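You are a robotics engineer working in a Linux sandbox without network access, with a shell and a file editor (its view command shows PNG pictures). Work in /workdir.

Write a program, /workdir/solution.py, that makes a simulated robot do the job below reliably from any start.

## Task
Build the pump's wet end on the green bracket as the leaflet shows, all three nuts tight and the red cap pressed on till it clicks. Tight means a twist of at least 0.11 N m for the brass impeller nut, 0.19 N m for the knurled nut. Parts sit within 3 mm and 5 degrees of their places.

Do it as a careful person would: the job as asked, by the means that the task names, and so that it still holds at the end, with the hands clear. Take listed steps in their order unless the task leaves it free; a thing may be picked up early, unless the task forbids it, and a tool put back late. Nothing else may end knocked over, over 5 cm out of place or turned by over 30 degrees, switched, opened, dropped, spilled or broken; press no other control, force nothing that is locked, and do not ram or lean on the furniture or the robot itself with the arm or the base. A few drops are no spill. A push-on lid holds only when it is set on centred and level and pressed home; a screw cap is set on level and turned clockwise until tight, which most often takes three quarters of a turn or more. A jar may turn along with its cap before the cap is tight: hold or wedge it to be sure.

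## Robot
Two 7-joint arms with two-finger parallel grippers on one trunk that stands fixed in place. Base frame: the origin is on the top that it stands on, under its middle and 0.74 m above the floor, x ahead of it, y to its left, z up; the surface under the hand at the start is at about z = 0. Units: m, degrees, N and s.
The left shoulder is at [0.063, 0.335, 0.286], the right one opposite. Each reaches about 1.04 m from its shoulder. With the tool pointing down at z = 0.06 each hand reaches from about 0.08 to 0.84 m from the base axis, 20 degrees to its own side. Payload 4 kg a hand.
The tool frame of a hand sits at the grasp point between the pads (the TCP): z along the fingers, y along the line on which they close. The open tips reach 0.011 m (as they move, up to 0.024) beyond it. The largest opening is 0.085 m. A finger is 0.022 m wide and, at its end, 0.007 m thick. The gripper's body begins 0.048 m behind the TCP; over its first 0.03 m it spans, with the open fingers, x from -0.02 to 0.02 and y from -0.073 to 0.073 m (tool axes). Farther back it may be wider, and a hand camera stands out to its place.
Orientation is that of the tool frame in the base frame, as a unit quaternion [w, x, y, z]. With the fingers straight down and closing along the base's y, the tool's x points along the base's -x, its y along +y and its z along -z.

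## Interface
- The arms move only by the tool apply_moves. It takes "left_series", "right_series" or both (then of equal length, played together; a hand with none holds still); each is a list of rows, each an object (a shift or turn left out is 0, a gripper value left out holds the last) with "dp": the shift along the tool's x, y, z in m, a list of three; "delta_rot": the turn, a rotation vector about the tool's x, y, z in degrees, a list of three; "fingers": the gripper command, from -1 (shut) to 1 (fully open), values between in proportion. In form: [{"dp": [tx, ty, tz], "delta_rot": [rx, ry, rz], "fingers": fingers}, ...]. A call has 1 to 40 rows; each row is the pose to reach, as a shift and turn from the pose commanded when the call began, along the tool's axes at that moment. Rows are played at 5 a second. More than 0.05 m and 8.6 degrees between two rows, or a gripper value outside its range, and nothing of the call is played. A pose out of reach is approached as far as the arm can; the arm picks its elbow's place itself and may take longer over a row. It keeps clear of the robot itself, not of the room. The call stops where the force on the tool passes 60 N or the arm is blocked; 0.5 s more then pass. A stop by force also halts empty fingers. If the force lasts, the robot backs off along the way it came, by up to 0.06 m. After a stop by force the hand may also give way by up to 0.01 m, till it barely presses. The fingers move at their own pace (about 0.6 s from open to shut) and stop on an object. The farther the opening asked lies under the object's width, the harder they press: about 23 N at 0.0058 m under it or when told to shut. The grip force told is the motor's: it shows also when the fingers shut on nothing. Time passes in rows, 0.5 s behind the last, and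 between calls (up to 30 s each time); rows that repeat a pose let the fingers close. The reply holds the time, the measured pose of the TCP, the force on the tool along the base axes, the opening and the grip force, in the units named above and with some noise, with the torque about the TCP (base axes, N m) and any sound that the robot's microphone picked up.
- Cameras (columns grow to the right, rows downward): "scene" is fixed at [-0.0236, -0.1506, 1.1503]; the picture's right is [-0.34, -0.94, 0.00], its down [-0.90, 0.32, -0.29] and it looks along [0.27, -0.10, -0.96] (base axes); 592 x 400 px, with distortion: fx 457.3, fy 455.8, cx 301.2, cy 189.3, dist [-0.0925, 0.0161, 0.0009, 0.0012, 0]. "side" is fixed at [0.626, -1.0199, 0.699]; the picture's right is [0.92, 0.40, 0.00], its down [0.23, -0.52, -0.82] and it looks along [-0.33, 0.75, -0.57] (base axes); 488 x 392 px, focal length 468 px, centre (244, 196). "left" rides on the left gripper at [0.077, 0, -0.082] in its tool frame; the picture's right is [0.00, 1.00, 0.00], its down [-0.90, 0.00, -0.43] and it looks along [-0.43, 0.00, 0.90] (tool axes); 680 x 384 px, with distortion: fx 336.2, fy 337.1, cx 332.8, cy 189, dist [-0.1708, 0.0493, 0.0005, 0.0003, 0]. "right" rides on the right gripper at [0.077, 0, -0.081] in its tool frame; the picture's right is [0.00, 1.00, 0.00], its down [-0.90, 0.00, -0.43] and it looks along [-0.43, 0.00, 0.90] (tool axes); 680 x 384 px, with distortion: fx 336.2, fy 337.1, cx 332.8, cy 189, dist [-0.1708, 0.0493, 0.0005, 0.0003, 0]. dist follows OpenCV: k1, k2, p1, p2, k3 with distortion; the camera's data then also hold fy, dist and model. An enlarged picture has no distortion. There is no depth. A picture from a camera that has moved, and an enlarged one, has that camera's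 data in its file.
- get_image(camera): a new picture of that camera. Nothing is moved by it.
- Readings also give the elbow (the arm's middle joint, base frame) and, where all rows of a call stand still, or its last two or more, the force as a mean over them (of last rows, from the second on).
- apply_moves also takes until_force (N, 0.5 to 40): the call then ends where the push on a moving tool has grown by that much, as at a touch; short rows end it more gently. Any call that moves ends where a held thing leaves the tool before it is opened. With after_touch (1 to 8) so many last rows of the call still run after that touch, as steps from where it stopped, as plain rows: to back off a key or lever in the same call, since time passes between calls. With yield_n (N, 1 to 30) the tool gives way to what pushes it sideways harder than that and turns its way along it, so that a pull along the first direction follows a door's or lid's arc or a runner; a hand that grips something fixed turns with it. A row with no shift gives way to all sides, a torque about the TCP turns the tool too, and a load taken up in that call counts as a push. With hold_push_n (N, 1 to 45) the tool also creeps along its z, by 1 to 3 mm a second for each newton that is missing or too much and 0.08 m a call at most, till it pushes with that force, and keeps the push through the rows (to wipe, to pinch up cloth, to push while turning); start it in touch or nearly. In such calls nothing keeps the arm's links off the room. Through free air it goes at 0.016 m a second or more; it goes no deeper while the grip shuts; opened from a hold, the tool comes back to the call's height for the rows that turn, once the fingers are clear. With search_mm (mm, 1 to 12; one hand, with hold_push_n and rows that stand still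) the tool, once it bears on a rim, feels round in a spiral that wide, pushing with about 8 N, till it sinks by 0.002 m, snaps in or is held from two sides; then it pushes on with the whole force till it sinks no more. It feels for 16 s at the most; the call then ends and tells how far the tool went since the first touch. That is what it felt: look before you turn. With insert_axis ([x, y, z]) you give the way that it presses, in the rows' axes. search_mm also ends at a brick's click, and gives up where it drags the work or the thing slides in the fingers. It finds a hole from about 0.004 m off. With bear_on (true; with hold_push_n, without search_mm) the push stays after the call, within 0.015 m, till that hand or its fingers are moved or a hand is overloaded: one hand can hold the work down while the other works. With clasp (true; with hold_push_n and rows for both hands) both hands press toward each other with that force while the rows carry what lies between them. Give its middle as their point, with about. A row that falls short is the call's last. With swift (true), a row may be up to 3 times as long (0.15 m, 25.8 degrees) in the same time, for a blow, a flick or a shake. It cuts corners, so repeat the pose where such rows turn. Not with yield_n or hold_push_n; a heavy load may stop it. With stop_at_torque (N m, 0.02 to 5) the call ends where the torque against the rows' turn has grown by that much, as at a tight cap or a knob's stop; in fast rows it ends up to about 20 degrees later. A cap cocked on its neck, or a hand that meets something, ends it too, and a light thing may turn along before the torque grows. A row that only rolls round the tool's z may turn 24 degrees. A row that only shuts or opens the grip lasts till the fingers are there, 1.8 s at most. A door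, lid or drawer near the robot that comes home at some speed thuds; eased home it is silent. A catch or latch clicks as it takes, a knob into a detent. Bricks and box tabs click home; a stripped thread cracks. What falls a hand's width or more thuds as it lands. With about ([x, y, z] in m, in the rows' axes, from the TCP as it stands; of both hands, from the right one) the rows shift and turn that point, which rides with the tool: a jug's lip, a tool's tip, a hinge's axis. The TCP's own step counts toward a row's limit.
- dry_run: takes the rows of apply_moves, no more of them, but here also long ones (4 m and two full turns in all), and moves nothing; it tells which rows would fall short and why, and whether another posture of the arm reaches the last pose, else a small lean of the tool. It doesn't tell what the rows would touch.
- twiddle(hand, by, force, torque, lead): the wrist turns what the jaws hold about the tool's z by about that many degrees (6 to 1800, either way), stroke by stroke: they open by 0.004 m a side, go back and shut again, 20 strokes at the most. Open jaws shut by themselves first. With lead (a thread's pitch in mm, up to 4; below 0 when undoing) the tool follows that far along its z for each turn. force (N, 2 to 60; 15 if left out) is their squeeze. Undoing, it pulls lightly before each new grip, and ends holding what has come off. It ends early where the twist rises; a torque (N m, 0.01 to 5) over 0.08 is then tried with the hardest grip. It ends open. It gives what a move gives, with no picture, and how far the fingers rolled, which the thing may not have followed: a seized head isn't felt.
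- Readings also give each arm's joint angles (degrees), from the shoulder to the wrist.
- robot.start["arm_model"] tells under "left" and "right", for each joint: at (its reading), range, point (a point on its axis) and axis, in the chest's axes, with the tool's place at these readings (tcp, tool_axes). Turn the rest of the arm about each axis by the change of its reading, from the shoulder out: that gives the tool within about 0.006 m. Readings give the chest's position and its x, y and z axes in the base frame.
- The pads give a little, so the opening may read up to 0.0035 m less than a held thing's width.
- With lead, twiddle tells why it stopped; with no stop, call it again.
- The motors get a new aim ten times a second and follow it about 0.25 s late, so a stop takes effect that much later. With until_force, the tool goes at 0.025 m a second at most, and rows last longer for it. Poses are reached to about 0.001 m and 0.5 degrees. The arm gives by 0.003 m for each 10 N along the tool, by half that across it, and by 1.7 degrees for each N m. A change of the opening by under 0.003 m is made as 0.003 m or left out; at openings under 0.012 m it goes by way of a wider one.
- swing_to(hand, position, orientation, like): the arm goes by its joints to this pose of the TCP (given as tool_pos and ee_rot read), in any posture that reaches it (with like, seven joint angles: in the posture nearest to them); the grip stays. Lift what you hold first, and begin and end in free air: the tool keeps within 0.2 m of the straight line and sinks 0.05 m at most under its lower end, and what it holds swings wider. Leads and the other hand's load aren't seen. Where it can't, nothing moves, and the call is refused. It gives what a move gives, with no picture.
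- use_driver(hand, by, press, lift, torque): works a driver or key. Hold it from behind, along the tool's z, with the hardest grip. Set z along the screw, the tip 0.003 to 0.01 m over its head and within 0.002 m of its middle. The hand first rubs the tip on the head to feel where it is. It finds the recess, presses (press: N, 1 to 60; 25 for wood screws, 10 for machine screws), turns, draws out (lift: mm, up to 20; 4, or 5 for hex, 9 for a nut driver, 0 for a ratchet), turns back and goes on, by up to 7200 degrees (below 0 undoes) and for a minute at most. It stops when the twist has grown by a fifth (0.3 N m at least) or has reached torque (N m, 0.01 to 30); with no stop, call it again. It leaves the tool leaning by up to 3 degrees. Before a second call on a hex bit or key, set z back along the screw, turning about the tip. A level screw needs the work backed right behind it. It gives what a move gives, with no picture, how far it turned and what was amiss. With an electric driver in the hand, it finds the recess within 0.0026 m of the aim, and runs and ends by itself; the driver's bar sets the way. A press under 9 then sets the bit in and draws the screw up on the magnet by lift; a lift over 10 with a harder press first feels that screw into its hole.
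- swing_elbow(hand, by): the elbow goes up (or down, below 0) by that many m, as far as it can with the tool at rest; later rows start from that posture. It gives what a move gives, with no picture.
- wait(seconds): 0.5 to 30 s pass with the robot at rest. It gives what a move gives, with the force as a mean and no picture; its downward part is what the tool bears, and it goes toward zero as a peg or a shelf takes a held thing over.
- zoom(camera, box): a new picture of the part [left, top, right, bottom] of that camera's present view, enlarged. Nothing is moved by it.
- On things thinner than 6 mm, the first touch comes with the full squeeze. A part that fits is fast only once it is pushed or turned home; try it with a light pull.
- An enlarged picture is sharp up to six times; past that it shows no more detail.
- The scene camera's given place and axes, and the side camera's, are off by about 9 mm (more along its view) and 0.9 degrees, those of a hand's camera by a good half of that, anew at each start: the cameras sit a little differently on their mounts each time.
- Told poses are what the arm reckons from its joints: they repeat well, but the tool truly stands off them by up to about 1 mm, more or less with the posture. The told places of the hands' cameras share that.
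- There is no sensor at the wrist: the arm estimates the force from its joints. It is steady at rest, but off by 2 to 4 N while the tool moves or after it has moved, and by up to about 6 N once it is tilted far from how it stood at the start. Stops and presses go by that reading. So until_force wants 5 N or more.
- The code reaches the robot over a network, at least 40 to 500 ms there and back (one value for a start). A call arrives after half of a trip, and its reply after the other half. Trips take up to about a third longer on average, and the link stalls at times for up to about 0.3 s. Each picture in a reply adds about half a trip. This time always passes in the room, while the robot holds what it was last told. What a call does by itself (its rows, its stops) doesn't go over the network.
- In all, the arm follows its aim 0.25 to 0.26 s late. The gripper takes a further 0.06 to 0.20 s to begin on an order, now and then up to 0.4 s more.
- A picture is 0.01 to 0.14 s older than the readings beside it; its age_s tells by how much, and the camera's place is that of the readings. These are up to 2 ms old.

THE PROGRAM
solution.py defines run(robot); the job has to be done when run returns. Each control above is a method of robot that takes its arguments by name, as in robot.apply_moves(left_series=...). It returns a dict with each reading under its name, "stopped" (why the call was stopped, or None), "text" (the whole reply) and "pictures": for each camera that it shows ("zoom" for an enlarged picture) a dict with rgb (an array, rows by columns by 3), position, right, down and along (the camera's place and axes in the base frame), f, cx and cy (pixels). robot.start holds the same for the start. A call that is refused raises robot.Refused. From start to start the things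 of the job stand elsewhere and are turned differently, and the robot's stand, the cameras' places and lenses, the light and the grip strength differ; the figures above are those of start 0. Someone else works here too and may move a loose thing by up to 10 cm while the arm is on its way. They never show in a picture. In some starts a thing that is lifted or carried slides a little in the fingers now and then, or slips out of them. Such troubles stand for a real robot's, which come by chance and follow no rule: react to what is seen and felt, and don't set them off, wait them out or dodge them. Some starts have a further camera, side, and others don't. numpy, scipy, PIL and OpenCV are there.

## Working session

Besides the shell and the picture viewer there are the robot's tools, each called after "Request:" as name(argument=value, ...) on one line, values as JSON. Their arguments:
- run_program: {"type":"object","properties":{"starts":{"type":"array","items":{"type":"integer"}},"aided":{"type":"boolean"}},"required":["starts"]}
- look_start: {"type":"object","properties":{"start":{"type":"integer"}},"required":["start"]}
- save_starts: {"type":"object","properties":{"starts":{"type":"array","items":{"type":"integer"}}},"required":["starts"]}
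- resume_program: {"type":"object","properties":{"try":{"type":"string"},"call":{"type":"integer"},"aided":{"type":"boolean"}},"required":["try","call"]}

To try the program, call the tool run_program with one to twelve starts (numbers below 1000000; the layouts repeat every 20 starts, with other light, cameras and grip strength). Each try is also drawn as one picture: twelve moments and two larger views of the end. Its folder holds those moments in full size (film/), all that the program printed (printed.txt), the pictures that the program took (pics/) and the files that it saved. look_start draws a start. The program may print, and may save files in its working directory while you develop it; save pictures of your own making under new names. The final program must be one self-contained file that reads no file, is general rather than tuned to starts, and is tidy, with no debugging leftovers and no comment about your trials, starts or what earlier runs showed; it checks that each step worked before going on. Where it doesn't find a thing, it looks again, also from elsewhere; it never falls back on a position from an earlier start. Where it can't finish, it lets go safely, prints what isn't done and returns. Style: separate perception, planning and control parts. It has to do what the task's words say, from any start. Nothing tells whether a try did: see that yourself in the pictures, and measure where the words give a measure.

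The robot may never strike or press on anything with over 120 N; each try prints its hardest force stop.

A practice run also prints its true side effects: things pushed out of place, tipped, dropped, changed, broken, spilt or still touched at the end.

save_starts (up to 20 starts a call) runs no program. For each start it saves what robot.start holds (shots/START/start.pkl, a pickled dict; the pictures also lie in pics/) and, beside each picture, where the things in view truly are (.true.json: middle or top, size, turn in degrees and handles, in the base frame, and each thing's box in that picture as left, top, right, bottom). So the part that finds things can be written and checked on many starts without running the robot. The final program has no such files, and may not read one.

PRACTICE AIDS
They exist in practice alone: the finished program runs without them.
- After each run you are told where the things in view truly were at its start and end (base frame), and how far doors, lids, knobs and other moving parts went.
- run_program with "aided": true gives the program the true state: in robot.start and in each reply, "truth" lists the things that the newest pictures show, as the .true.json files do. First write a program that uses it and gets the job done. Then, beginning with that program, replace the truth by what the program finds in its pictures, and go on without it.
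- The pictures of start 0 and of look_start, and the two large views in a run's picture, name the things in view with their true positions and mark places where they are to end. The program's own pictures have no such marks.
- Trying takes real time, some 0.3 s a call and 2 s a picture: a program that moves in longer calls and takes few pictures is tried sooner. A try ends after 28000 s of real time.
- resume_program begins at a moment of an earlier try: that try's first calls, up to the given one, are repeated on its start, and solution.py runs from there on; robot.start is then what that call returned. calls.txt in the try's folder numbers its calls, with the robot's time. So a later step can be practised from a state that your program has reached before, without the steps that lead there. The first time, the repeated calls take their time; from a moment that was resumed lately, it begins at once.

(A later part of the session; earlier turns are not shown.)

View /workdir/tmp/m0.png

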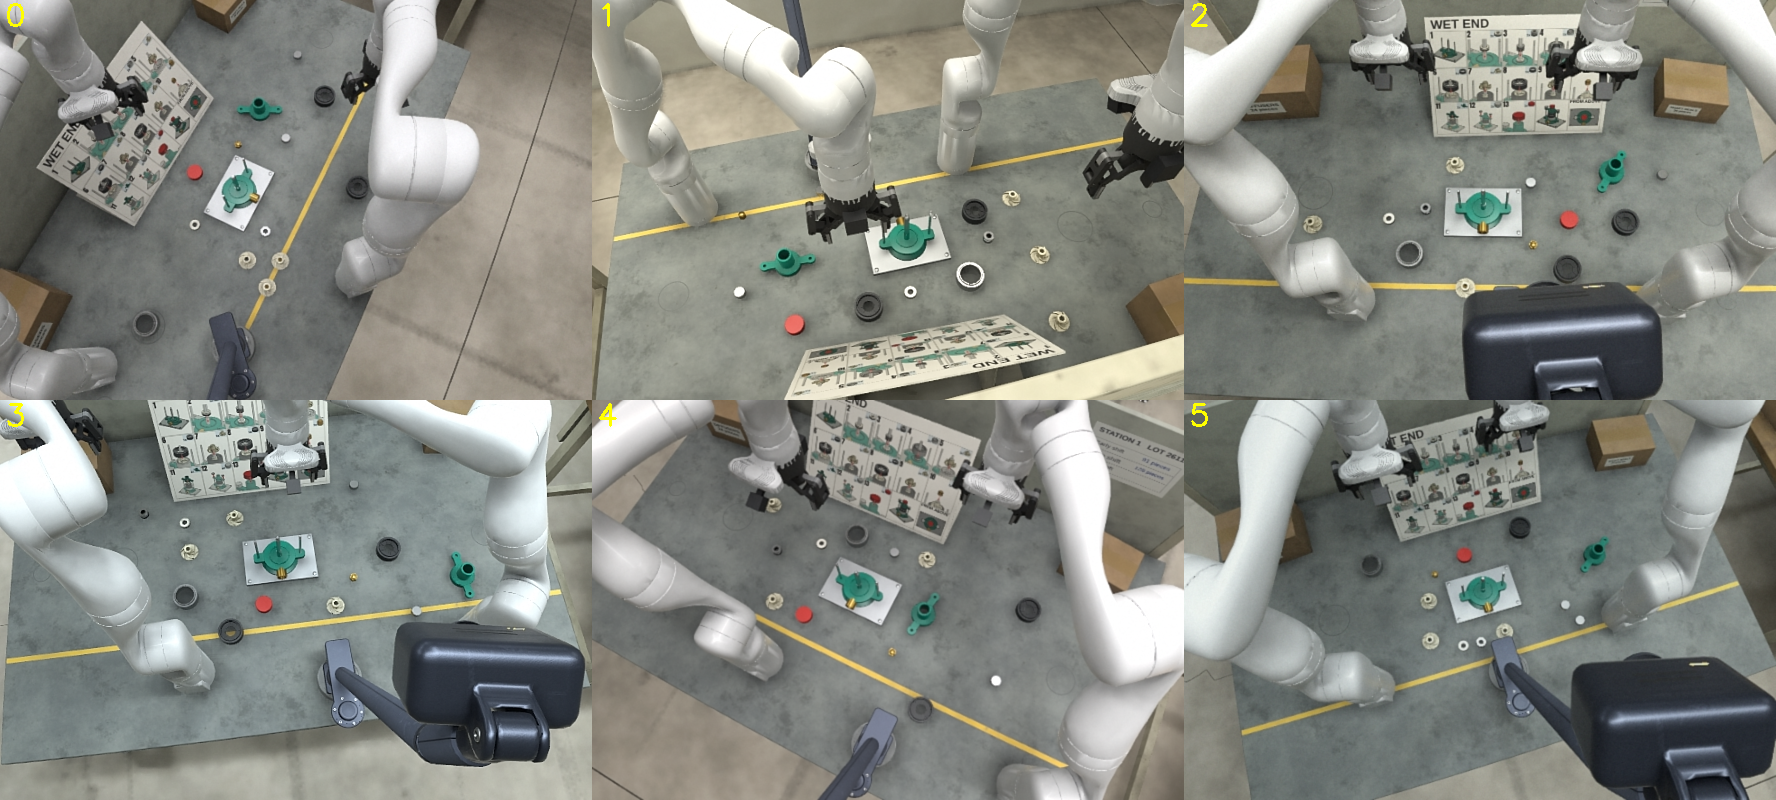

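View /workdir/tmp/m6.png

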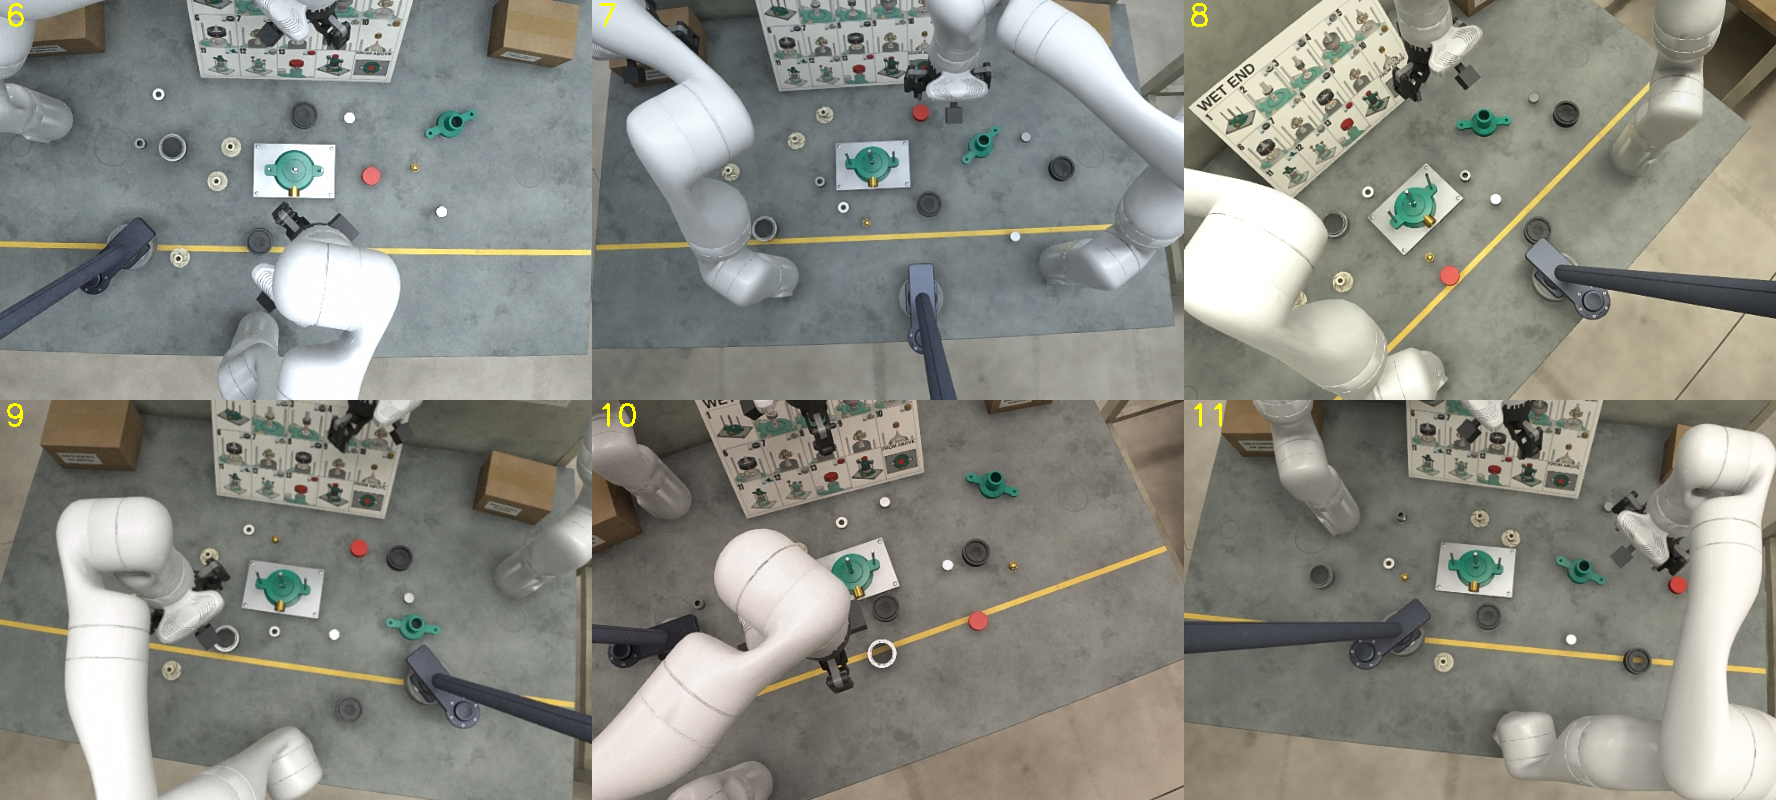

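View /workdir/tmp/m12.png

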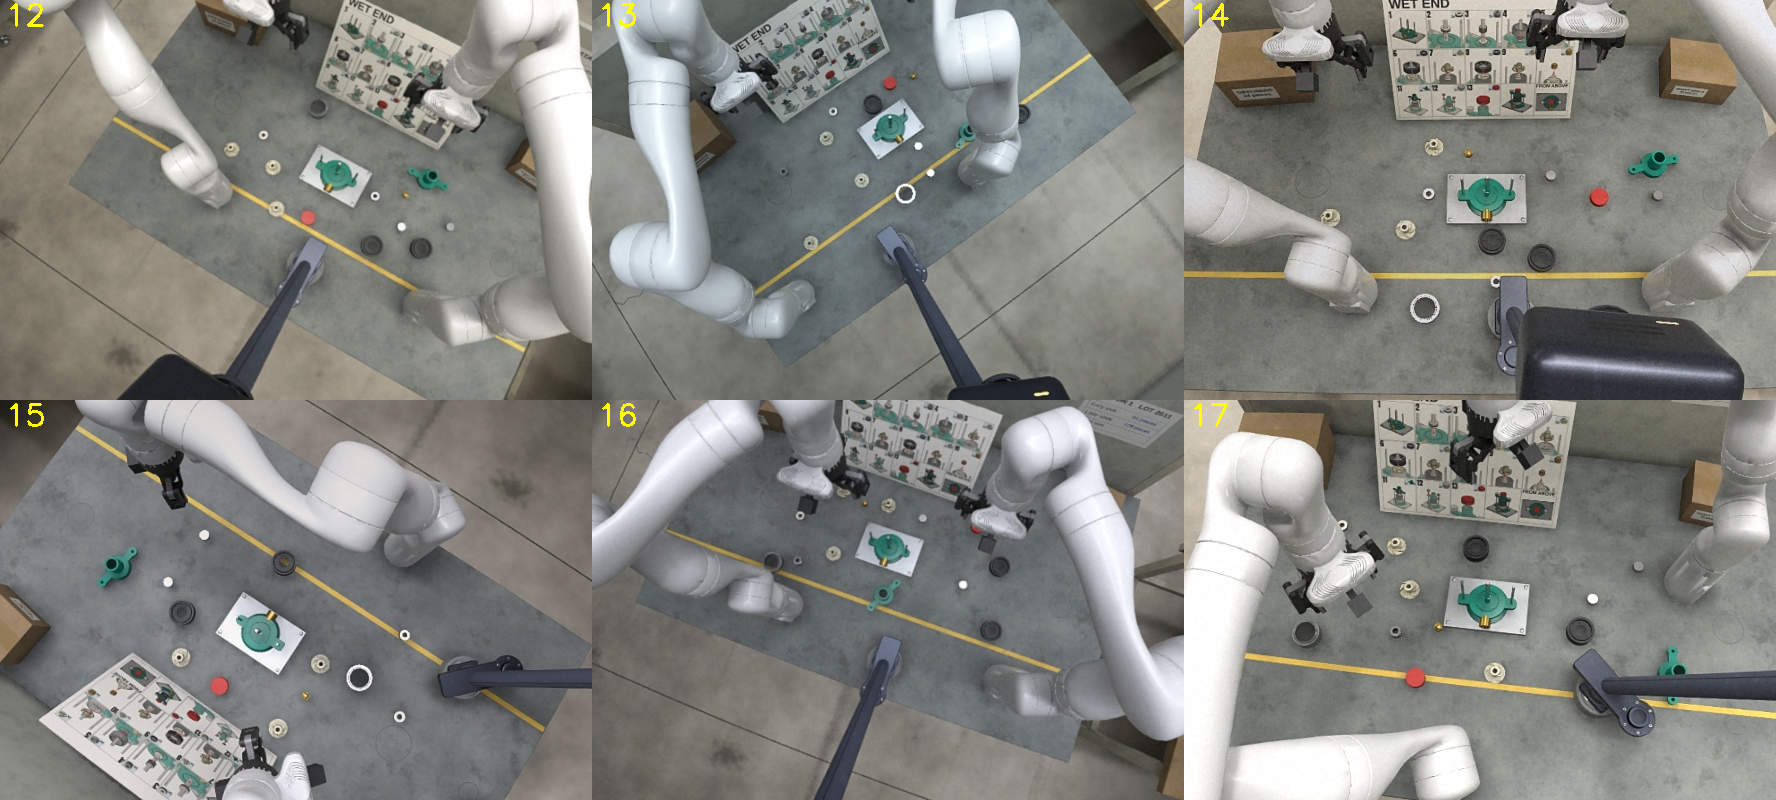

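```bash
cd /workdir && python3 -c "
import json,glob
for s in range(20):
    T={}
    for f in glob.glob(f'shots/{s}/pics/*.true.json'):
        for t in json.load(open(f))['things']:
            T[(t['name'],tuple(t['centre']))]=t
    print('---',s,len(T))
    for k,t in sorted(T.items()): print('  ',t['name'],t['centre'],t['size'],t['yaw'],t['tilt'],t['foot_top_z'],{a:b for a,b in t.items() if a not in ('name','centre','size','yaw','tilt','foot_top_z','box')})
" | head -150; python3 -c "import matplotlib; print(matplotlib.__version__)"; python3 -c "import cv2,scipy,numpy;print(cv2.__version__,scipy.__version__,numpy.__version__)"; which gcc g++ cc; python3 -c "import torch"; python3 -c "import sklearn"; python3 -c "import mujoco"
```

```text
--- 0 14
   brass impeller nut [0.5, -0.164, 0.008] [0.016, 0.018, 0.016] 28.0 0 [0.0, 0.017] {}
   ceramic seal ring [0.322, 0.008, 0.005] [0.026, 0.026, 0.009] -22.0 0 [0.0, 0.009] {}
   diffuser ring [0.275, -0.426, 0.013] [0.06, 0.06, 0.025] 15.0 0 [0.0, 0.025] {}
   diffuser ring [0.56, -0.439, 0.013] [0.06, 0.06, 0.025] 135.0 0 [0.0, 0.025] {}
   impeller [0.108, -0.118, 0.011] [0.044, 0.044, 0.022] -21.0 0 [0.0, 0.022] {}
   impeller [0.16, -0.17, 0.011] [0.044, 0.044, 0.022] 139.0 0 [0.0, 0.022] {}
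   impeller [0.19, -0.092, 0.011] [0.044, 0.044, 0.022] -131.0 0 [0.0, 0.022] {}
   inlet cover [0.58, -0.253, 0.027] [0.126, 0.06, 0.054] 70.0 0 [0.0, 0.054] {}
   knurled nut [0.472, -0.293, 0.009] [0.024, 0.025, 0.017] 126.0 0 [0.0, 0.017] {}
   knurled nut [0.715, -0.413, 0.009] [0.024, 0.025, 0.017] -132.0 0 [0.0, 0.017] {}
   leaflet [0.586, 0.077, 0.133] [0.42, 0.193, 0.265] -46.0 0 [0.0, 0.265] {}
   red dust cap [0.461, -0.031, 0.008] [0.041, 0.041, 0.015] 44.0 0 [0.0, 0.015] {}
   spring seal [0.243, -0.159, 0.008] [0.024, 0.024, 0.016] 63.0 0 [0.0, 0.017] {}
   steel seal chamber [0.12, 0.189, 0.014] [0.06, 0.06, 0.027] 18.0 0 [0.0, 0.027] {}
--- 1 15
   brass impeller nut [0.103, -0.223, 0.008] [0.016, 0.018, 0.016] 164.0 0 [0.0, 0.017] {}
   ceramic seal ring [0.388, 0.13, 0.005] [0.026, 0.026, 0.009] 77.0 0 [0.0, 0.009] {}
   diffuser carton [0.59, 0.68, 0.06] [0.2, 0.14, 0.12] -86.0 0 [0.0, 0.12] {}
   diffuser ring [0.227, 0.329, 0.013] [0.06, 0.06, 0.025] -168.0 0 [0.0, 0.025] {}
   diffuser ring [0.402, 0.035, 0.013] [0.06, 0.06, 0.025] -151.0 0 [0.0, 0.025] {}
   impeller [0.206, 0.432, 0.011] [0.044, 0.044, 0.022] 46.0 0 [0.0, 0.022] {}
   impeller [0.368, 0.441, 0.011] [0.044, 0.044, 0.022] -162.0 0 [0.0, 0.022] {}
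   impeller [0.524, 0.42, 0.011] [0.044, 0.044, 0.022] -97.0 0 [0.0, 0.022] {}
   inlet cover [0.259, -0.124, 0.027] [0.126, 0.06, 0.054] 88.0 0 [0.0, 0.054] {}
   knurled nut [0.079, -0.024, 0.009] [0.024, 0.025, 0.017] 140.0 0 [0.0, 0.017] {}
   knurled nut [0.308, -0.236, 0.009] [0.024, 0.025, 0.017] 106.0 0 [0.0, 0.017] {}
   leaflet [0.568, 0.096, 0.133] [0.42, 0.193, 0.265] -93.0 0 [0.0, 0.265] {}
   red dust cap [0.405, -0.125, 0.008] [0.041, 0.041, 0.015] 60.0 0 [0.0, 0.015] {}
   spring seal [0.299, 0.338, 0.008] [0.024, 0.024, 0.016] -164.0 0 [0.0, 0.017] {}
   steel seal chamber [0.385, 0.265, 0.014] [0.06, 0.06, 0.027] -35.0 0 [0.0, 0.027] {}
--- 2 14
   brass impeller nut [0.191, -0.064, 0.008] [0.016, 0.018, 0.016] 176.0 0 [0.0, 0.017] {}
   ceramic seal ring [0.25, 0.269, 0.005] [0.026, 0.026, 0.009] 149.0 0 [0.0, 0.009] {}
   diffuser ring [0.134, -0.138, 0.013] [0.06, 0.06, 0.025] -46.0 0 [0.0, 0.025] {}
   diffuser ring [0.247, -0.279, 0.013] [0.06, 0.06, 0.025] 88.0 0 [0.0, 0.025] {}
   impeller [0.092, 0.087, 0.011] [0.044, 0.044, 0.022] -62.0 0 [0.0, 0.022] {}
   impeller [0.235, 0.448, 0.011] [0.044, 0.044, 0.022] 100.0 0 [0.0, 0.022] {}
   impeller [0.392, 0.12, 0.011] [0.044, 0.044, 0.022] -76.0 0 [0.0, 0.022] {}
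   inlet cover [0.376, -0.258, 0.027] [0.126, 0.06, 0.054] -32.0 0 [0.0, 0.054] {}
   knurled nut [0.343, -0.061, 0.009] [0.024, 0.025, 0.017] -71.0 0 [0.0, 0.017] {}
   knurled nut [0.369, -0.38, 0.009] [0.024, 0.025, 0.017] -41.0 0 [0.0, 0.017] {}
   leaflet [0.574, -0.03, 0.133] [0.42, 0.193, 0.265] -88.0 0 [0.0, 0.265] {}
   red dust cap [0.252, -0.148, 0.008] [0.041, 0.041, 0.015] 70.0 0 [0.0, 0.015] {}
   spring seal [0.275, 0.184, 0.008] [0.024, 0.024, 0.016] -57.0 0 [0.0, 0.017] {}
   steel seal chamber [0.163, 0.213, 0.014] [0.06, 0.06, 0.027] 46.0 0 [0.0, 0.027] {}
--- 3 15
   brass impeller nut [0.247, -0.076, 0.008] [0.016, 0.018, 0.016] -58.0 0 [0.0, 0.017] {}
   ceramic seal ring [0.455, 0.335, 0.005] [0.026, 0.026, 0.009] 121.0 0 [0.0, 0.009] {}
   diffuser carton [0.64, 0.63, 0.06] [0.2, 0.14, 0.12] -86.0 0 [0.0, 0.12] {}
   diffuser ring [0.147, 0.238, 0.013] [0.06, 0.06, 0.025] -54.0 0 [0.0, 0.025] {}
   diffuser ring [0.31, -0.176, 0.013] [0.06, 0.06, 0.025] 176.0 0 [0.0, 0.025] {}
   impeller [0.182, -0.021, 0.011] [0.044, 0.044, 0.022] 35.0 0 [0.0, 0.022] {}
   impeller [0.372, 0.327, 0.011] [0.044, 0.044, 0.022] -154.0 0 [0.0, 0.022] {}
   impeller [0.453, 0.204, 0.011] [0.044, 0.044, 0.022] 61.0 0 [0.0, 0.022] {}
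   inlet cover [0.217, -0.349, 0.027] [0.126, 0.06, 0.054] -174.0 0 [0.0, 0.054] {}
   knurled nut [0.139, -0.213, 0.009] [0.024, 0.025, 0.017] -172.0 0 [0.0, 0.017] {}
   knurled nut [0.507, -0.121, 0.009] [0.024, 0.025, 0.017] 35.0 0 [0.0, 0.017] {}
   leaflet [0.62, 0.151, 0.133] [0.42, 0.193, 0.265] -90.0 0 [0.0, 0.265] {}
   red dust cap [0.206, 0.152, 0.008] [0.041, 0.041, 0.015] 171.0 0 [0.0, 0.015] {}
   spring seal [0.498, 0.442, 0.008] [0.024, 0.024, 0.016] -59.0 0 [0.0, 0.017] {}
   steel seal chamber [0.248, 0.34, 0.014] [0.06, 0.06, 0.027] 121.0 0 [0.0, 0.027] {}
--- 4 14
   brass impeller nut [0.212, 0.057, 0.008] [0.016, 0.018, 0.016] 63.0 0 [0.0, 0.017] {}
   ceramic seal ring [0.392, 0.352, 0.005] [0.026, 0.026, 0.009] 25.0 0 [0.0, 0.009] {}
   diffuser ring [0.118, -0.062, 0.013] [0.06, 0.06, 0.025] -129.0 0 [0.0, 0.025] {}
   diffuser ring [0.456, -0.203, 0.013] [0.06, 0.06, 0.025] 32.0 0 [0.0, 0.025] {}
   impeller [0.199, 0.384, 0.011] [0.044, 0.044, 0.022] 50.0 0 [0.0, 0.022] {}
   impeller [0.438, 0.532, 0.011] [0.044, 0.044, 0.022] -170.0 0 [0.0, 0.022] {}
   impeller [0.473, 0.083, 0.011] [0.044, 0.044, 0.022] -172.0 0 [0.0, 0.022] {}
   inlet cover [0.332, 0.029, 0.027] [0.126, 0.06, 0.054] 171.0 0 [0.0, 0.054] {}
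   knurled nut [0.256, -0.195, 0.009] [0.024, 0.025, 0.017] -138.0 0 [0.0, 0.017] {}
   knurled nut [0.45, 0.167, 0.009] [0.024, 0.025, 0.017] 14.0 0 [0.0, 0.017] {}
   leaflet [0.624, 0.274, 0.133] [0.42, 0.193, 0.265] -89.0 0 [0.0, 0.265] {}
   red dust cap [0.201, 0.297, 0.008] [0.041, 0.041, 0.015] -97.0 0 [0.0, 0.015] {}
   spring seal [0.324, 0.45, 0.008] [0.024, 0.024, 0.016] 96.0 0 [0.0, 0.017] {}
   steel seal chamber [0.451, 0.277, 0.014] [0.06, 0.06, 0.027] 22.0 0 [0.0, 0.027] {}
--- 5 14
   brass impeller nut [0.31, 0.11, 0.008] [0.016, 0.018, 0.016] -50.0 0 [0.0, 0.017] {}
   ceramic seal ring [0.099, 0.09, 0.005] [0.026, 0.026, 0.009] 103.0 0 [0.0, 0.009] {}
   diffuser ring [0.091, -0.442, 0.013] [0.06, 0.06, 0.025] -130.0 0 [0.0, 0.025] {}
   diffuser ring [0.374, -0.155, 0.013] [0.06, 0.06, 0.025] 19.0 0 [0.0, 0.025] {}
   impeller [0.104, -0.024, 0.011] [0.044, 0.044, 0.022] -173.0 0 [0.0, 0.022] {}
   impeller [0.137, 0.168, 0.011] [0.044, 0.044, 0.022] 60.0 0 [0.0, 0.022] {}
   impeller [0.243, 0.145, 0.011] [0.044, 0.044, 0.022] -22.0 0 [0.0, 0.022] {}
   inlet cover [0.238, -0.328, 0.027] [0.126, 0.06, 0.054] -54.0 0 [0.0, 0.054] {}
   knurled nut [0.074, -0.222, 0.009] [0.024, 0.025, 0.017] 29.0 0 [0.0, 0.017] {}
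   knurled nut [0.125, -0.199, 0.009] [0.024, 0.025, 0.017] -74.0 0 [0.0, 0.017] {}
   leaflet [0.532, -0.03, 0.133] [0.42, 0.193, 0.265] -89.0 0 [0.0, 0.265] {}
   red dust cap [0.34, 0.018, 0.008] [0.041, 0.041, 0.015] 138.0 0 [0.0, 0.015] {}
   spring seal [0.094, 0.043, 0.008] [0.024, 0.024, 0.016] -107.0 0 [0.0, 0.017] {}
   steel seal chamber [0.383, 0.271, 0.014] [0.06, 0.06, 0.027] 41.0 0 [0.0, 0.027] {}
--- 6 14
   brass impeller nut [0.566, -0.308, 0.008] [0.016, 0.018, 0.016] 133.0 0 [0.0, 0.017] {}
   ceramic seal ring [0.27, 0.202, 0.005] [0.026, 0.026, 0.009] 166.0 0 [0.0, 0.009] {}
   diffuser ring [0.204, -0.186, 0.013] [0.06, 0.06, 0.025] 86.0 0 [0.0, 0.025] {}
   diffuser ring [0.469, -0.054, 0.013] [0.06, 0.06, 0.025] 78.0 0 [0.0, 0.025] {}
   impeller [0.052, -0.09, 0.011] [0.044, 0.044, 0.022] 121.0 0 [0.0, 0.022] {}
   impeller [0.23, -0.026, 0.011] [0.044, 0.044, 0.022] -64.0 0 [0.0, 0.022] {}
   impeller [0.304, 0.007, 0.011] [0.044, 0.044, 0.022] 142.0 0 [0.0, 0.022] {}
   inlet cover [0.692, -0.293, 0.027] [0.126, 0.06, 0.054] -19.0 0 [0.0, 0.054] {}
   knurled nut [0.536, -0.127, 0.009] [0.024, 0.025, 0.017] 20.0 0 [0.0, 0.017] {}
   knurled nut [0.541, -0.42, 0.009] [0.024, 0.025, 0.017] 62.0 0 [0.0, 0.017] {}
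   leaflet [0.579, 0.084, 0.133] [0.42, 0.193, 0.265] -45.0 0 [0.0, 0.265] {}
   red dust cap [0.483, -0.253, 0.008] [0.041, 0.041, 0.015] 164.0 0 [0.0, 0.015] {}
   spring seal [0.166, 0.151, 0.008] [0.024, 0.024, 0.016] -1.0 0 [0.0, 0.017] {}
   steel seal chamber [0.212, 0.093, 0.014] [0.06, 0.06, 0.027] -43.0 0 [0.0, 0.027] {}
--- 7 15
   brass impeller nut [0.179, 0.119, 0.008] [0.016, 0.018, 0.016] 91.0 0 [0.0, 0.017] {}
   ceramic seal ring [0.219, 0.173, 0.005] [0.026, 0.026, 0.009] -39.0 0 [0.0, 0.009] {}
   diffuser carton [0.64, 0.63, 0.06] [0.2, 0.14, 0.12] -86.0 0 [0.0, 0.12] {}
   diffuser ring [0.217, -0.032, 0.013] [0.06, 0.06, 0.025] -48.0 0 [0.0, 0.025] {}
   diffuser ring [0.291, -0.36, 0.013] [0.06, 0.06, 0.025] -8.0 0 [0.0, 0.025] {}
   impeller [0.32, 0.453, 0.011] [0.044, 0.044, 0.022] -164.0 0 [0.0, 0.022] {}
   impeller [0.393, 0.288, 0.011] [0.044, 0.044, 0.022] -95.0 0 [0.0, 0.022] {}
   impeller [0.458, 0.217, 0.011] [0.044, 0.044, 0.022] 151.0 0 [0.0, 0.022] {}
   inlet cover [0.358, -0.167, 0.027] [0.126, 0.06, 0.054] -47.0 0 [0.0, 0.054] {}
   knurled nut [0.131, -0.23, 0.009] [0.024, 0.025, 0.017] -5.0 0 [0.0, 0.017] {}
   knurled nut [0.374, -0.279, 0.009] [0.024, 0.025, 0.017] -49.0 0 [0.0, 0.017] {}
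   leaflet [0.626, 0.125, 0.133] [0.42, 0.193, 0.265] -89.0 0 [0.0, 0.265] {}
   red dust cap [0.449, -0.025, 0.008] [0.041, 0.041, 0.015] -162.0 0 [0.0, 0.015] {}
   spring seal [0.283, 0.228, 0.008] [0.024, 0.024, 0.016] -140.0 0 [0.0, 0.017] {}
   steel seal chamber [0.173, 0.36, 0.014] [0.06, 0.06, 0.027] 2.0 0 [0.0, 0.027] {}
--- 8 15
   brass impeller nut [0.219, 0.154, 0.008] [0.016, 0.018, 0.016] 98.0 0 [0.0, 0.017] {}
   ceramic seal ring [0.422, 0.149, 0.005] [0.026, 0.026, 0.009] 96.0 0 [0.0, 0.009] {}
   diffuser carton [0.64, 0.63, 0.06] [0.2, 0.14, 0.12] -86.0 0 [0.0, 0.12] {}
   diffuser ring [0.094, -0.05, 0.013] [0.06, 0.06, 0.025] -3.0 0 [0.0, 0.025] {}
   diffuser ring [0.235, -0.3, 0.013] [0.06, 0.06, 0.025] -118.0 0 [0.0, 0.025] {}
   impeller [0.238, 0.439, 0.011] [0.044, 0.044, 0.022] -155.0 0 [0.0, 0.022] {}
   impeller [0.314, 0.32, 0.011] [0.044, 0.044, 0.022] 151.0 0 [0.0, 0.022] {}
   impeller [0.354, 0.418, 0.011] [0.044, 0.044, 0.022] 36.0 0 [0.0, 0.022] {}
   inlet cover [0.354, -0.149, 0.027] [0.126, 0.06, 0.054] -129.0 0 [0.0, 0.054] {}
   knurled nut [0.207, -0.036, 0.009] [0.024, 0.025, 0.017] -173.0 0 [0.0, 0.017] {}
   knurled nut [0.316, -0.277, 0.009] [0.024, 0.025, 0.017] -28.0 0 [0.0, 0.017] {}
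   leaflet [0.629, 0.078, 0.133] [0.42, 0.193, 0.265] -90.0 0 [0.0, 0.265] {}
   red dust cap [0.16, 0.151, 0.008] [0.041, 0.041, 0.015] -88.0 0 [0.0, 0.015] {}
   spring seal [0.294, -0.029, 0.008] [0.024, 0.024, 0.016] -150.0 0 [0.0, 0.017] {}
   steel seal chamber [0.417, 0.249, 0.014] [0.06, 0.06, 0.027] -123.0 0 [0.0, 0.027] {}
--- 9 14
   brass impeller nut [0.48, 0.07, 0.008] [0.016, 0.018, 0.016] -124.0 0 [0.0, 0.017] {}
   ceramic seal ring [0.538, 0.107, 0.005] [0.026, 0.026, 0.009] -108.0 0 [0.0, 0.009] {}
   diffuser ring [0.057, 0.175, 0.013] [0.06, 0.06, 0.025] 179.0 0 [0.0, 0.025] {}
   diffuser ring [0.262, -0.138, 0.013] [0.06, 0.06, 0.025] 41.0 0 [0.0, 0.025] {}
   impeller [0.368, 0.445, 0.011] [0.044, 0.044, 0.022] 121.0 0 [0.0, 0.022] {}
   impeller [0.541, 0.223, 0.011] [0.044, 0.044, 0.022] -32.0 0 [0.0, 0.022] {}
   impeller [0.554, 0.415, 0.011] [0.044, 0.044, 0.022] -91.0 0 [0.0, 0.022] {}
   inlet cover [0.117, -0.056, 0.027] [0.126, 0.06, 0.054] 44.0 0 [0.0, 0.054] {}
   knurled nut [0.173, -0.092, 0.009] [0.024, 0.025, 0.017] -121.0 0 [0.0, 0.017] {}
   knurled nut [0.21, 0.1, 0.009] [0.024, 0.025, 0.017] -70.0 0 [0.0, 0.017] {}
4.12.0 1.16.1 2.3.5Exception ignored on flushing sys.stdout:
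BrokenPipeError: [Errno 32] Broken pipe
Traceback (most recent call last):
  File "<string>", line 1, in <module>
    import matplotlib; print(matplotlib.__version__)
    ^^^^^^^^^^^^^^^^^
ModuleNotFoundError: No module named 'matplotlib'
which: no gcc in (/usr/local/sbin:/usr/local/bin:/usr/sbin:/usr/bin:/sbin:/bin)
which: no g++ in (/usr/local/sbin:/usr/local/bin:/usr/sbin:/usr/bin:/sbin:/bin)
which: no cc in (/usr/local/sbin:/usr/local/bin:/usr/sbin:/usr/bin:/sbin:/bin)
Traceback (most recent call last):
  File "<string>", line 1, in <module>
    import torch
ModuleNotFoundError: No module named 'torch'
Traceback (most recent call last):
  File "<string>", line 1, in <module>
    import sklearn
ModuleNotFoundError: No module named 'sklearn'
```

```bash
cd /workdir && cat > solution.py <<'EOF'
import numpy as np, cv2, pickle
def run(robot):
    print(robot.start.get('truth'))
    print([m for m in dir(robot) if not m.startswith('_')])
    boxes=[[195,0,395,125],[200,15,290,85],[265,15,355,85],[310,15,400,85],[200,60,290,125],[265,60,355,125],[310,60,400,125],[255,160,350,235]]
    for i,b in enumerate(boxes):
        r=robot.zoom(camera='scene',box=b)
        p=r['pictures']['zoom']
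        print(r['text'],{k:(v.shape if k=='rgb' else v) for k,v in p.items()})
EOF
```

```text
(no output)
```

Request:
run_program(starts=[14], aided=true)

```text
start 14: the program ran to its end; ended at 3 s after 8 calls; force stops 0; side effects: none; picture: runs/002_start14/film.png
truly, at the start (base frame, m): ceramic seal ring middle [0.281, 0.182, 0.005], turned -96.0 degrees; spring seal middle [0.079, 0.031, 0.008], turned 43.0 degrees; steel seal chamber middle [0.022, 0.179, 0.014], turned 23.0 degrees; impeller middle [0.225, 0.403, 0.011], turned -152.0 degrees; impeller middle [0.198, 0.231, 0.011], turned -27.0 degrees; impeller middle [0.401, 0.173, 0.011], turned -70.0 degrees; diffuser ring middle [0.131, -0.069, 0.013], turned -117.0 degrees; diffuser ring middle [0.17, 0.039, 0.013], turned -97.0 degrees; inlet cover middle [0.353, -0.342, 0.027], turned 105.0 degrees; brass impeller nut middle [0.383, 0.092, 0.008], turned -8.0 degrees; knurled nut middle [0.275, -0.342, 0.009], turned 159.0 degrees; knurled nut middle [0.324, -0.098, 0.009], turned 112.0 degrees; red dust cap middle [0.272, -0.207, 0.008], turned -152.0 degrees; leaflet middle [0.572, 0.058, 0.133], turned -89.0 degrees
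truly, at the end (base frame, m): ceramic seal ring middle [0.281, 0.182, 0.005], turned -96.0 degrees; spring seal middle [0.079, 0.031, 0.008], turned 43.0 degrees; steel seal chamber middle [0.022, 0.179, 0.014], turned 23.0 degrees; impeller middle [0.225, 0.403, 0.011], turned -152.0 degrees; impeller middle [0.198, 0.231, 0.011], turned -27.0 degrees; impeller middle [0.401, 0.173, 0.011], turned -70.0 degrees; diffuser ring middle [0.131, -0.069, 0.013], turned -117.0 degrees; diffuser ring middle [0.17, 0.039, 0.013], turned -97.0 degrees; inlet cover middle [0.353, -0.342, 0.027], turned 105.0 degrees; brass impeller nut middle [0.383, 0.092, 0.008], turned -8.0 degrees; knurled nut middle [0.275, -0.342, 0.009], turned 159.0 degrees; knurled nut middle [0.324, -0.098, 0.009], turned 112.0 degrees; red dust cap middle [0.272, -0.207, 0.008], turned -152.0 degrees; leaflet middle [0.572, 0.058, 0.133], turned -89.0 degrees
 an f, cx and cy of its own {'position': array([-0.127 ,  0.0642,  1.1102]), 'right': array([ 0.0012, -1.    ,  0.    ]), 'down': array([-0.9366, -0.0011, -0.3505]), 'along': array([ 3.505e-01,  4.000e-04, -9.366e-01]), 'f': 1497.9, 'cx': 314.9, 'cy': 575.0, 'age_s': 0.103, 'rgb': (399, 592, 3)}
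5.50 times; it has an f, cx and cy of its own {'position': array([-0.127 ,  0.0642,  1.1102]), 'right': array([ 0.0012, -1.    ,  0.    ]), 'down': array([-0.9366, -0.0011, -0.3505]), 'along': array([ 3.505e-01,  4.000e-04, -9.366e-01]), 'f': 2830.7, 'cx': 609.8, 'cy': 977.3, 'age_s': 0.094, 'rgb': (399, 592, 3)}
5.55 times; it has an f, cx and cy of its own {'position': array([-0.127 ,  0.0642,  1.1102]), 'right': array([ 0.0012, -1.    ,  0.    ]), 'down': array([-0.9366, -0.0011, -0.3505]), 'along': array([ 3.505e-01,  4.000e-04, -9.366e-01]), 'f': 2855.4, 'cx': 247.0, 'cy': 982.3, 'age_s': 0.094, 'rgb': (399, 592, 3)}
5.51 times; it has an f, cx and cy of its own {'position': array([-0.127 ,  0.0642,  1.1102]), 'right': array([ 0.0012, -1.    ,  0.    ]), 'down': array([-0.9366, -0.0011, -0.3505]), 'along': array([ 3.505e-01,  4.000e-04, -9.366e-01]), 'f': 2837.7, 'cx': -4.4, 'cy': 978.7, 'age_s': 0.094, 'rgb': (399, 592, 3)}
6.00 times; it has an f, cx and cy of its own {'position': array([-0.127 ,  0.0642,  1.1102]), 'right': array([ 0.0012, -1.    ,  0.    ]), 'down': array([-0.9366, -0.0011, -0.3505]), 'along': array([ 3.505e-01,  4.000e-04, -9.366e-01]), 'f': 3087.0, 'cx': 636.6, 'cy': 786.5, 'age_s': 0.084, 'rgb': (399, 592, 3)}
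6.04 times; it has an f, cx and cy of its own {'position': array([-0.127 ,  0.0642,  1.1102]), 'right': array([ 0.0012, -1.    ,  0.    ]), 'down': array([-0.9366, -0.0011, -0.3505]), 'along': array([ 3.505e-01,  4.000e-04, -9.366e-01]), 'f': 3108.0, 'cx': 242.7, 'cy': 789.1, 'age_s': 0.074, 'rgb': (399, 592, 3)}
6.01 times; it has an f, cx and cy of its own {'position': array([-0.127 ,  0.0642,  1.1102]), 'right': array([ 0.0012, -1.    ,  0.    ]), 'down': array([-0.9366, -0.0011, -0.3505]), 'along': array([ 3.505e-01,  4.000e-04, -9.366e-01]), 'f': 3091.2, 'cx': -29.9, 'cy': 787.0, 'age_s': 0.12, 'rgb': (399, 592, 3)}
5.29 times; it has an f, cx and cy of its own {'position': array([-0.127 ,  0.0642,  1.1102]), 'right': array([ 0.0012, -1.    ,  0.    ]), 'down': array([-0.9366, -0.0011, -0.3505]), 'along': array([ 3.505e-01,  4.000e-04, -9.366e-01]), 'f': 2722.7, 'cx': 289.0, 'cy': 155.9, 'age_s': 0.101, 'rgb': (399, 592, 3)}
```

```bash
cd /workdir && ls -R runs/002_start14 && cat runs/002_start14/printed.txt | cut -c1-3000 | head -3; cat runs/002_start14/calls.txt; python3 -c "
import cv2,glob,numpy as np
f=sorted(glob.glob('runs/002_start14/pics/*zoom.png'))
print(f)
I=[cv2.imread(x) for x in f]
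cv2.imwrite('tmp/a.png',np.vstack([np.hstack(I[1:4]),np.hstack(I[4:7])]))
cv2.imwrite('tmp/b.png',np.hstack([I[0],I[7]]))
"
```

```text
runs/002_start14:
calls.txt
film
film.png
pics
printed.txt
solution.py

runs/002_start14/film:
00_0s.png
01_0s.png
02_0s.png
03_0s.png
04_0s.png
05_0s.png
06_3s.png
07_3s.png
08_3s.png
09_3s.png
10_3s.png
11_3s.png

runs/002_start14/pics:
000_left.json
000_left.png
000_right.json
000_right.png
000_scene.json
000_scene.png
000_side.json
000_side.png
001_zoom.json
001_zoom.png
002_zoom.json
002_zoom.png
003_zoom.json
003_zoom.png
004_zoom.json
004_zoom.png
005_zoom.json
005_zoom.png
006_zoom.json
006_zoom.png
007_zoom.json
007_zoom.png
008_zoom.json
008_zoom.png
[{'name': 'ceramic seal ring', 'centre': [0.281, 0.182, 0.005], 'size': [0.026, 0.026, 0.009], 'yaw': -96.0, 'tilt': 0, 'foot_top_z': [0.0, 0.009]}, {'name': 'spring seal', 'centre': [0.079, 0.031, 0.008], 'size': [0.024, 0.024, 0.016], 'yaw': 43.0, 'tilt': 0, 'foot_top_z': [0.0, 0.017]}, {'name': 'steel seal chamber', 'centre': [0.022, 0.179, 0.014], 'size': [0.06, 0.06, 0.027], 'yaw': 23.0, 'tilt': 0, 'foot_top_z': [0.0, 0.027]}, {'name': 'impeller', 'centre': [0.225, 0.403, 0.011], 'size': [0.044, 0.044, 0.022], 'yaw': -152.0, 'tilt': 0, 'foot_top_z': [0.0, 0.022]}, {'name': 'impeller', 'centre': [0.198, 0.231, 0.011], 'size': [0.044, 0.044, 0.022], 'yaw': -27.0, 'tilt': 0, 'foot_top_z': [0.0, 0.022]}, {'name': 'impeller', 'centre': [0.401, 0.173, 0.011], 'size': [0.044, 0.044, 0.022], 'yaw': -70.0, 'tilt': 0, 'foot_top_z': [0.0, 0.022]}, {'name': 'diffuser ring', 'centre': [0.131, -0.069, 0.013], 'size': [0.06, 0.06, 0.025], 'yaw': -117.0, 'tilt': 0, 'foot_top_z': [0.0, 0.025]}, {'name': 'diffuser ring', 'centre': [0.17, 0.039, 0.013], 'size': [0.06, 0.06, 0.025], 'yaw': -97.0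, 'tilt': 0, 'foot_top_z': [0.0, 0.025]}, {'name': 'inlet cover', 'centre': [0.353, -0.342, 0.027], 'size': [0.126, 0.06, 0.054], 'yaw': 105.0, 'tilt': 0, 'foot_top_z': [0.0, 0.054]}, {'name': 'brass impeller nut', 'centre': [0.383, 0.092, 0.008], 'size': [0.016, 0.018, 0.016], 'yaw': -8.0, 'tilt': 0, 'foot_top_z': [0.0, 0.017]}, {'name': 'knurled nut', 'centre': [0.275, -0.342, 0.009], 'size': [0.024, 0.025, 0.017], 'yaw': 159.0, 'tilt': 0, 'foot_top_z': [0.0, 0.017]}, {'name': 'knurled nut', 'centre': [0.324, -0.098, 0.009], 'size': [0.024, 0.025, 0.017], 'yaw': 112.0, 'tilt': 0, 'foot_top_z': [0.0, 0.017]}, {'name': 'red dust cap', 'centre': [0.272, -0.207, 0.008], 'size': [0.041, 0.041, 0.015], 'yaw': -152.0, 'tilt': 0, 'foot_top_z': [0.0, 0.015]}, {'name': 'leaflet', 'centre': [0.572, 0.058, 0.133], 'size': [0.42, 0.193, 0.265], 'yaw': -89.0, 'tilt': 0, 'foot_top_z': [0.0, 0.265]}]
['Refused', 'start']
2.91 times; it has an f, cx and cy of its own {'position': array([-0.127 ,  0.0642,  1.1102]), 'right': array([ 0.0012, -1.    ,  0.    ]), 'down': array([-0.9366, -0.0011, -0.3505]), 'along': array([ 3.505e-01,  4.000e-04, -9.366e-01]), 'f': 1497.9, 'cx': 314.9, 'cy': 575.0, 'age_s': 0.103, 'rgb': (399, 592, 3)}
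1 0.2 s zoom
2 0.6 s zoom
3 0.9 s zoom
4 1.4 s zoom
5 1.7 s zoom
6 2.1 s zoom
7 2.5 s zoom
8 2.9 s zoom
['runs/002_start14/pics/001_zoom.png', 'runs/002_start14/pics/002_zoom.png', 'runs/002_start14/pics/003_zoom.png', 'runs/002_start14/pics/004_zoom.png', 'runs/002_start14/pics/005_zoom.png', 'runs/002_start14/pics/006_zoom.png', 'runs/002_start14/pics/007_zoom.png', 'runs/002_start14/pics/008_zoom.png']
```

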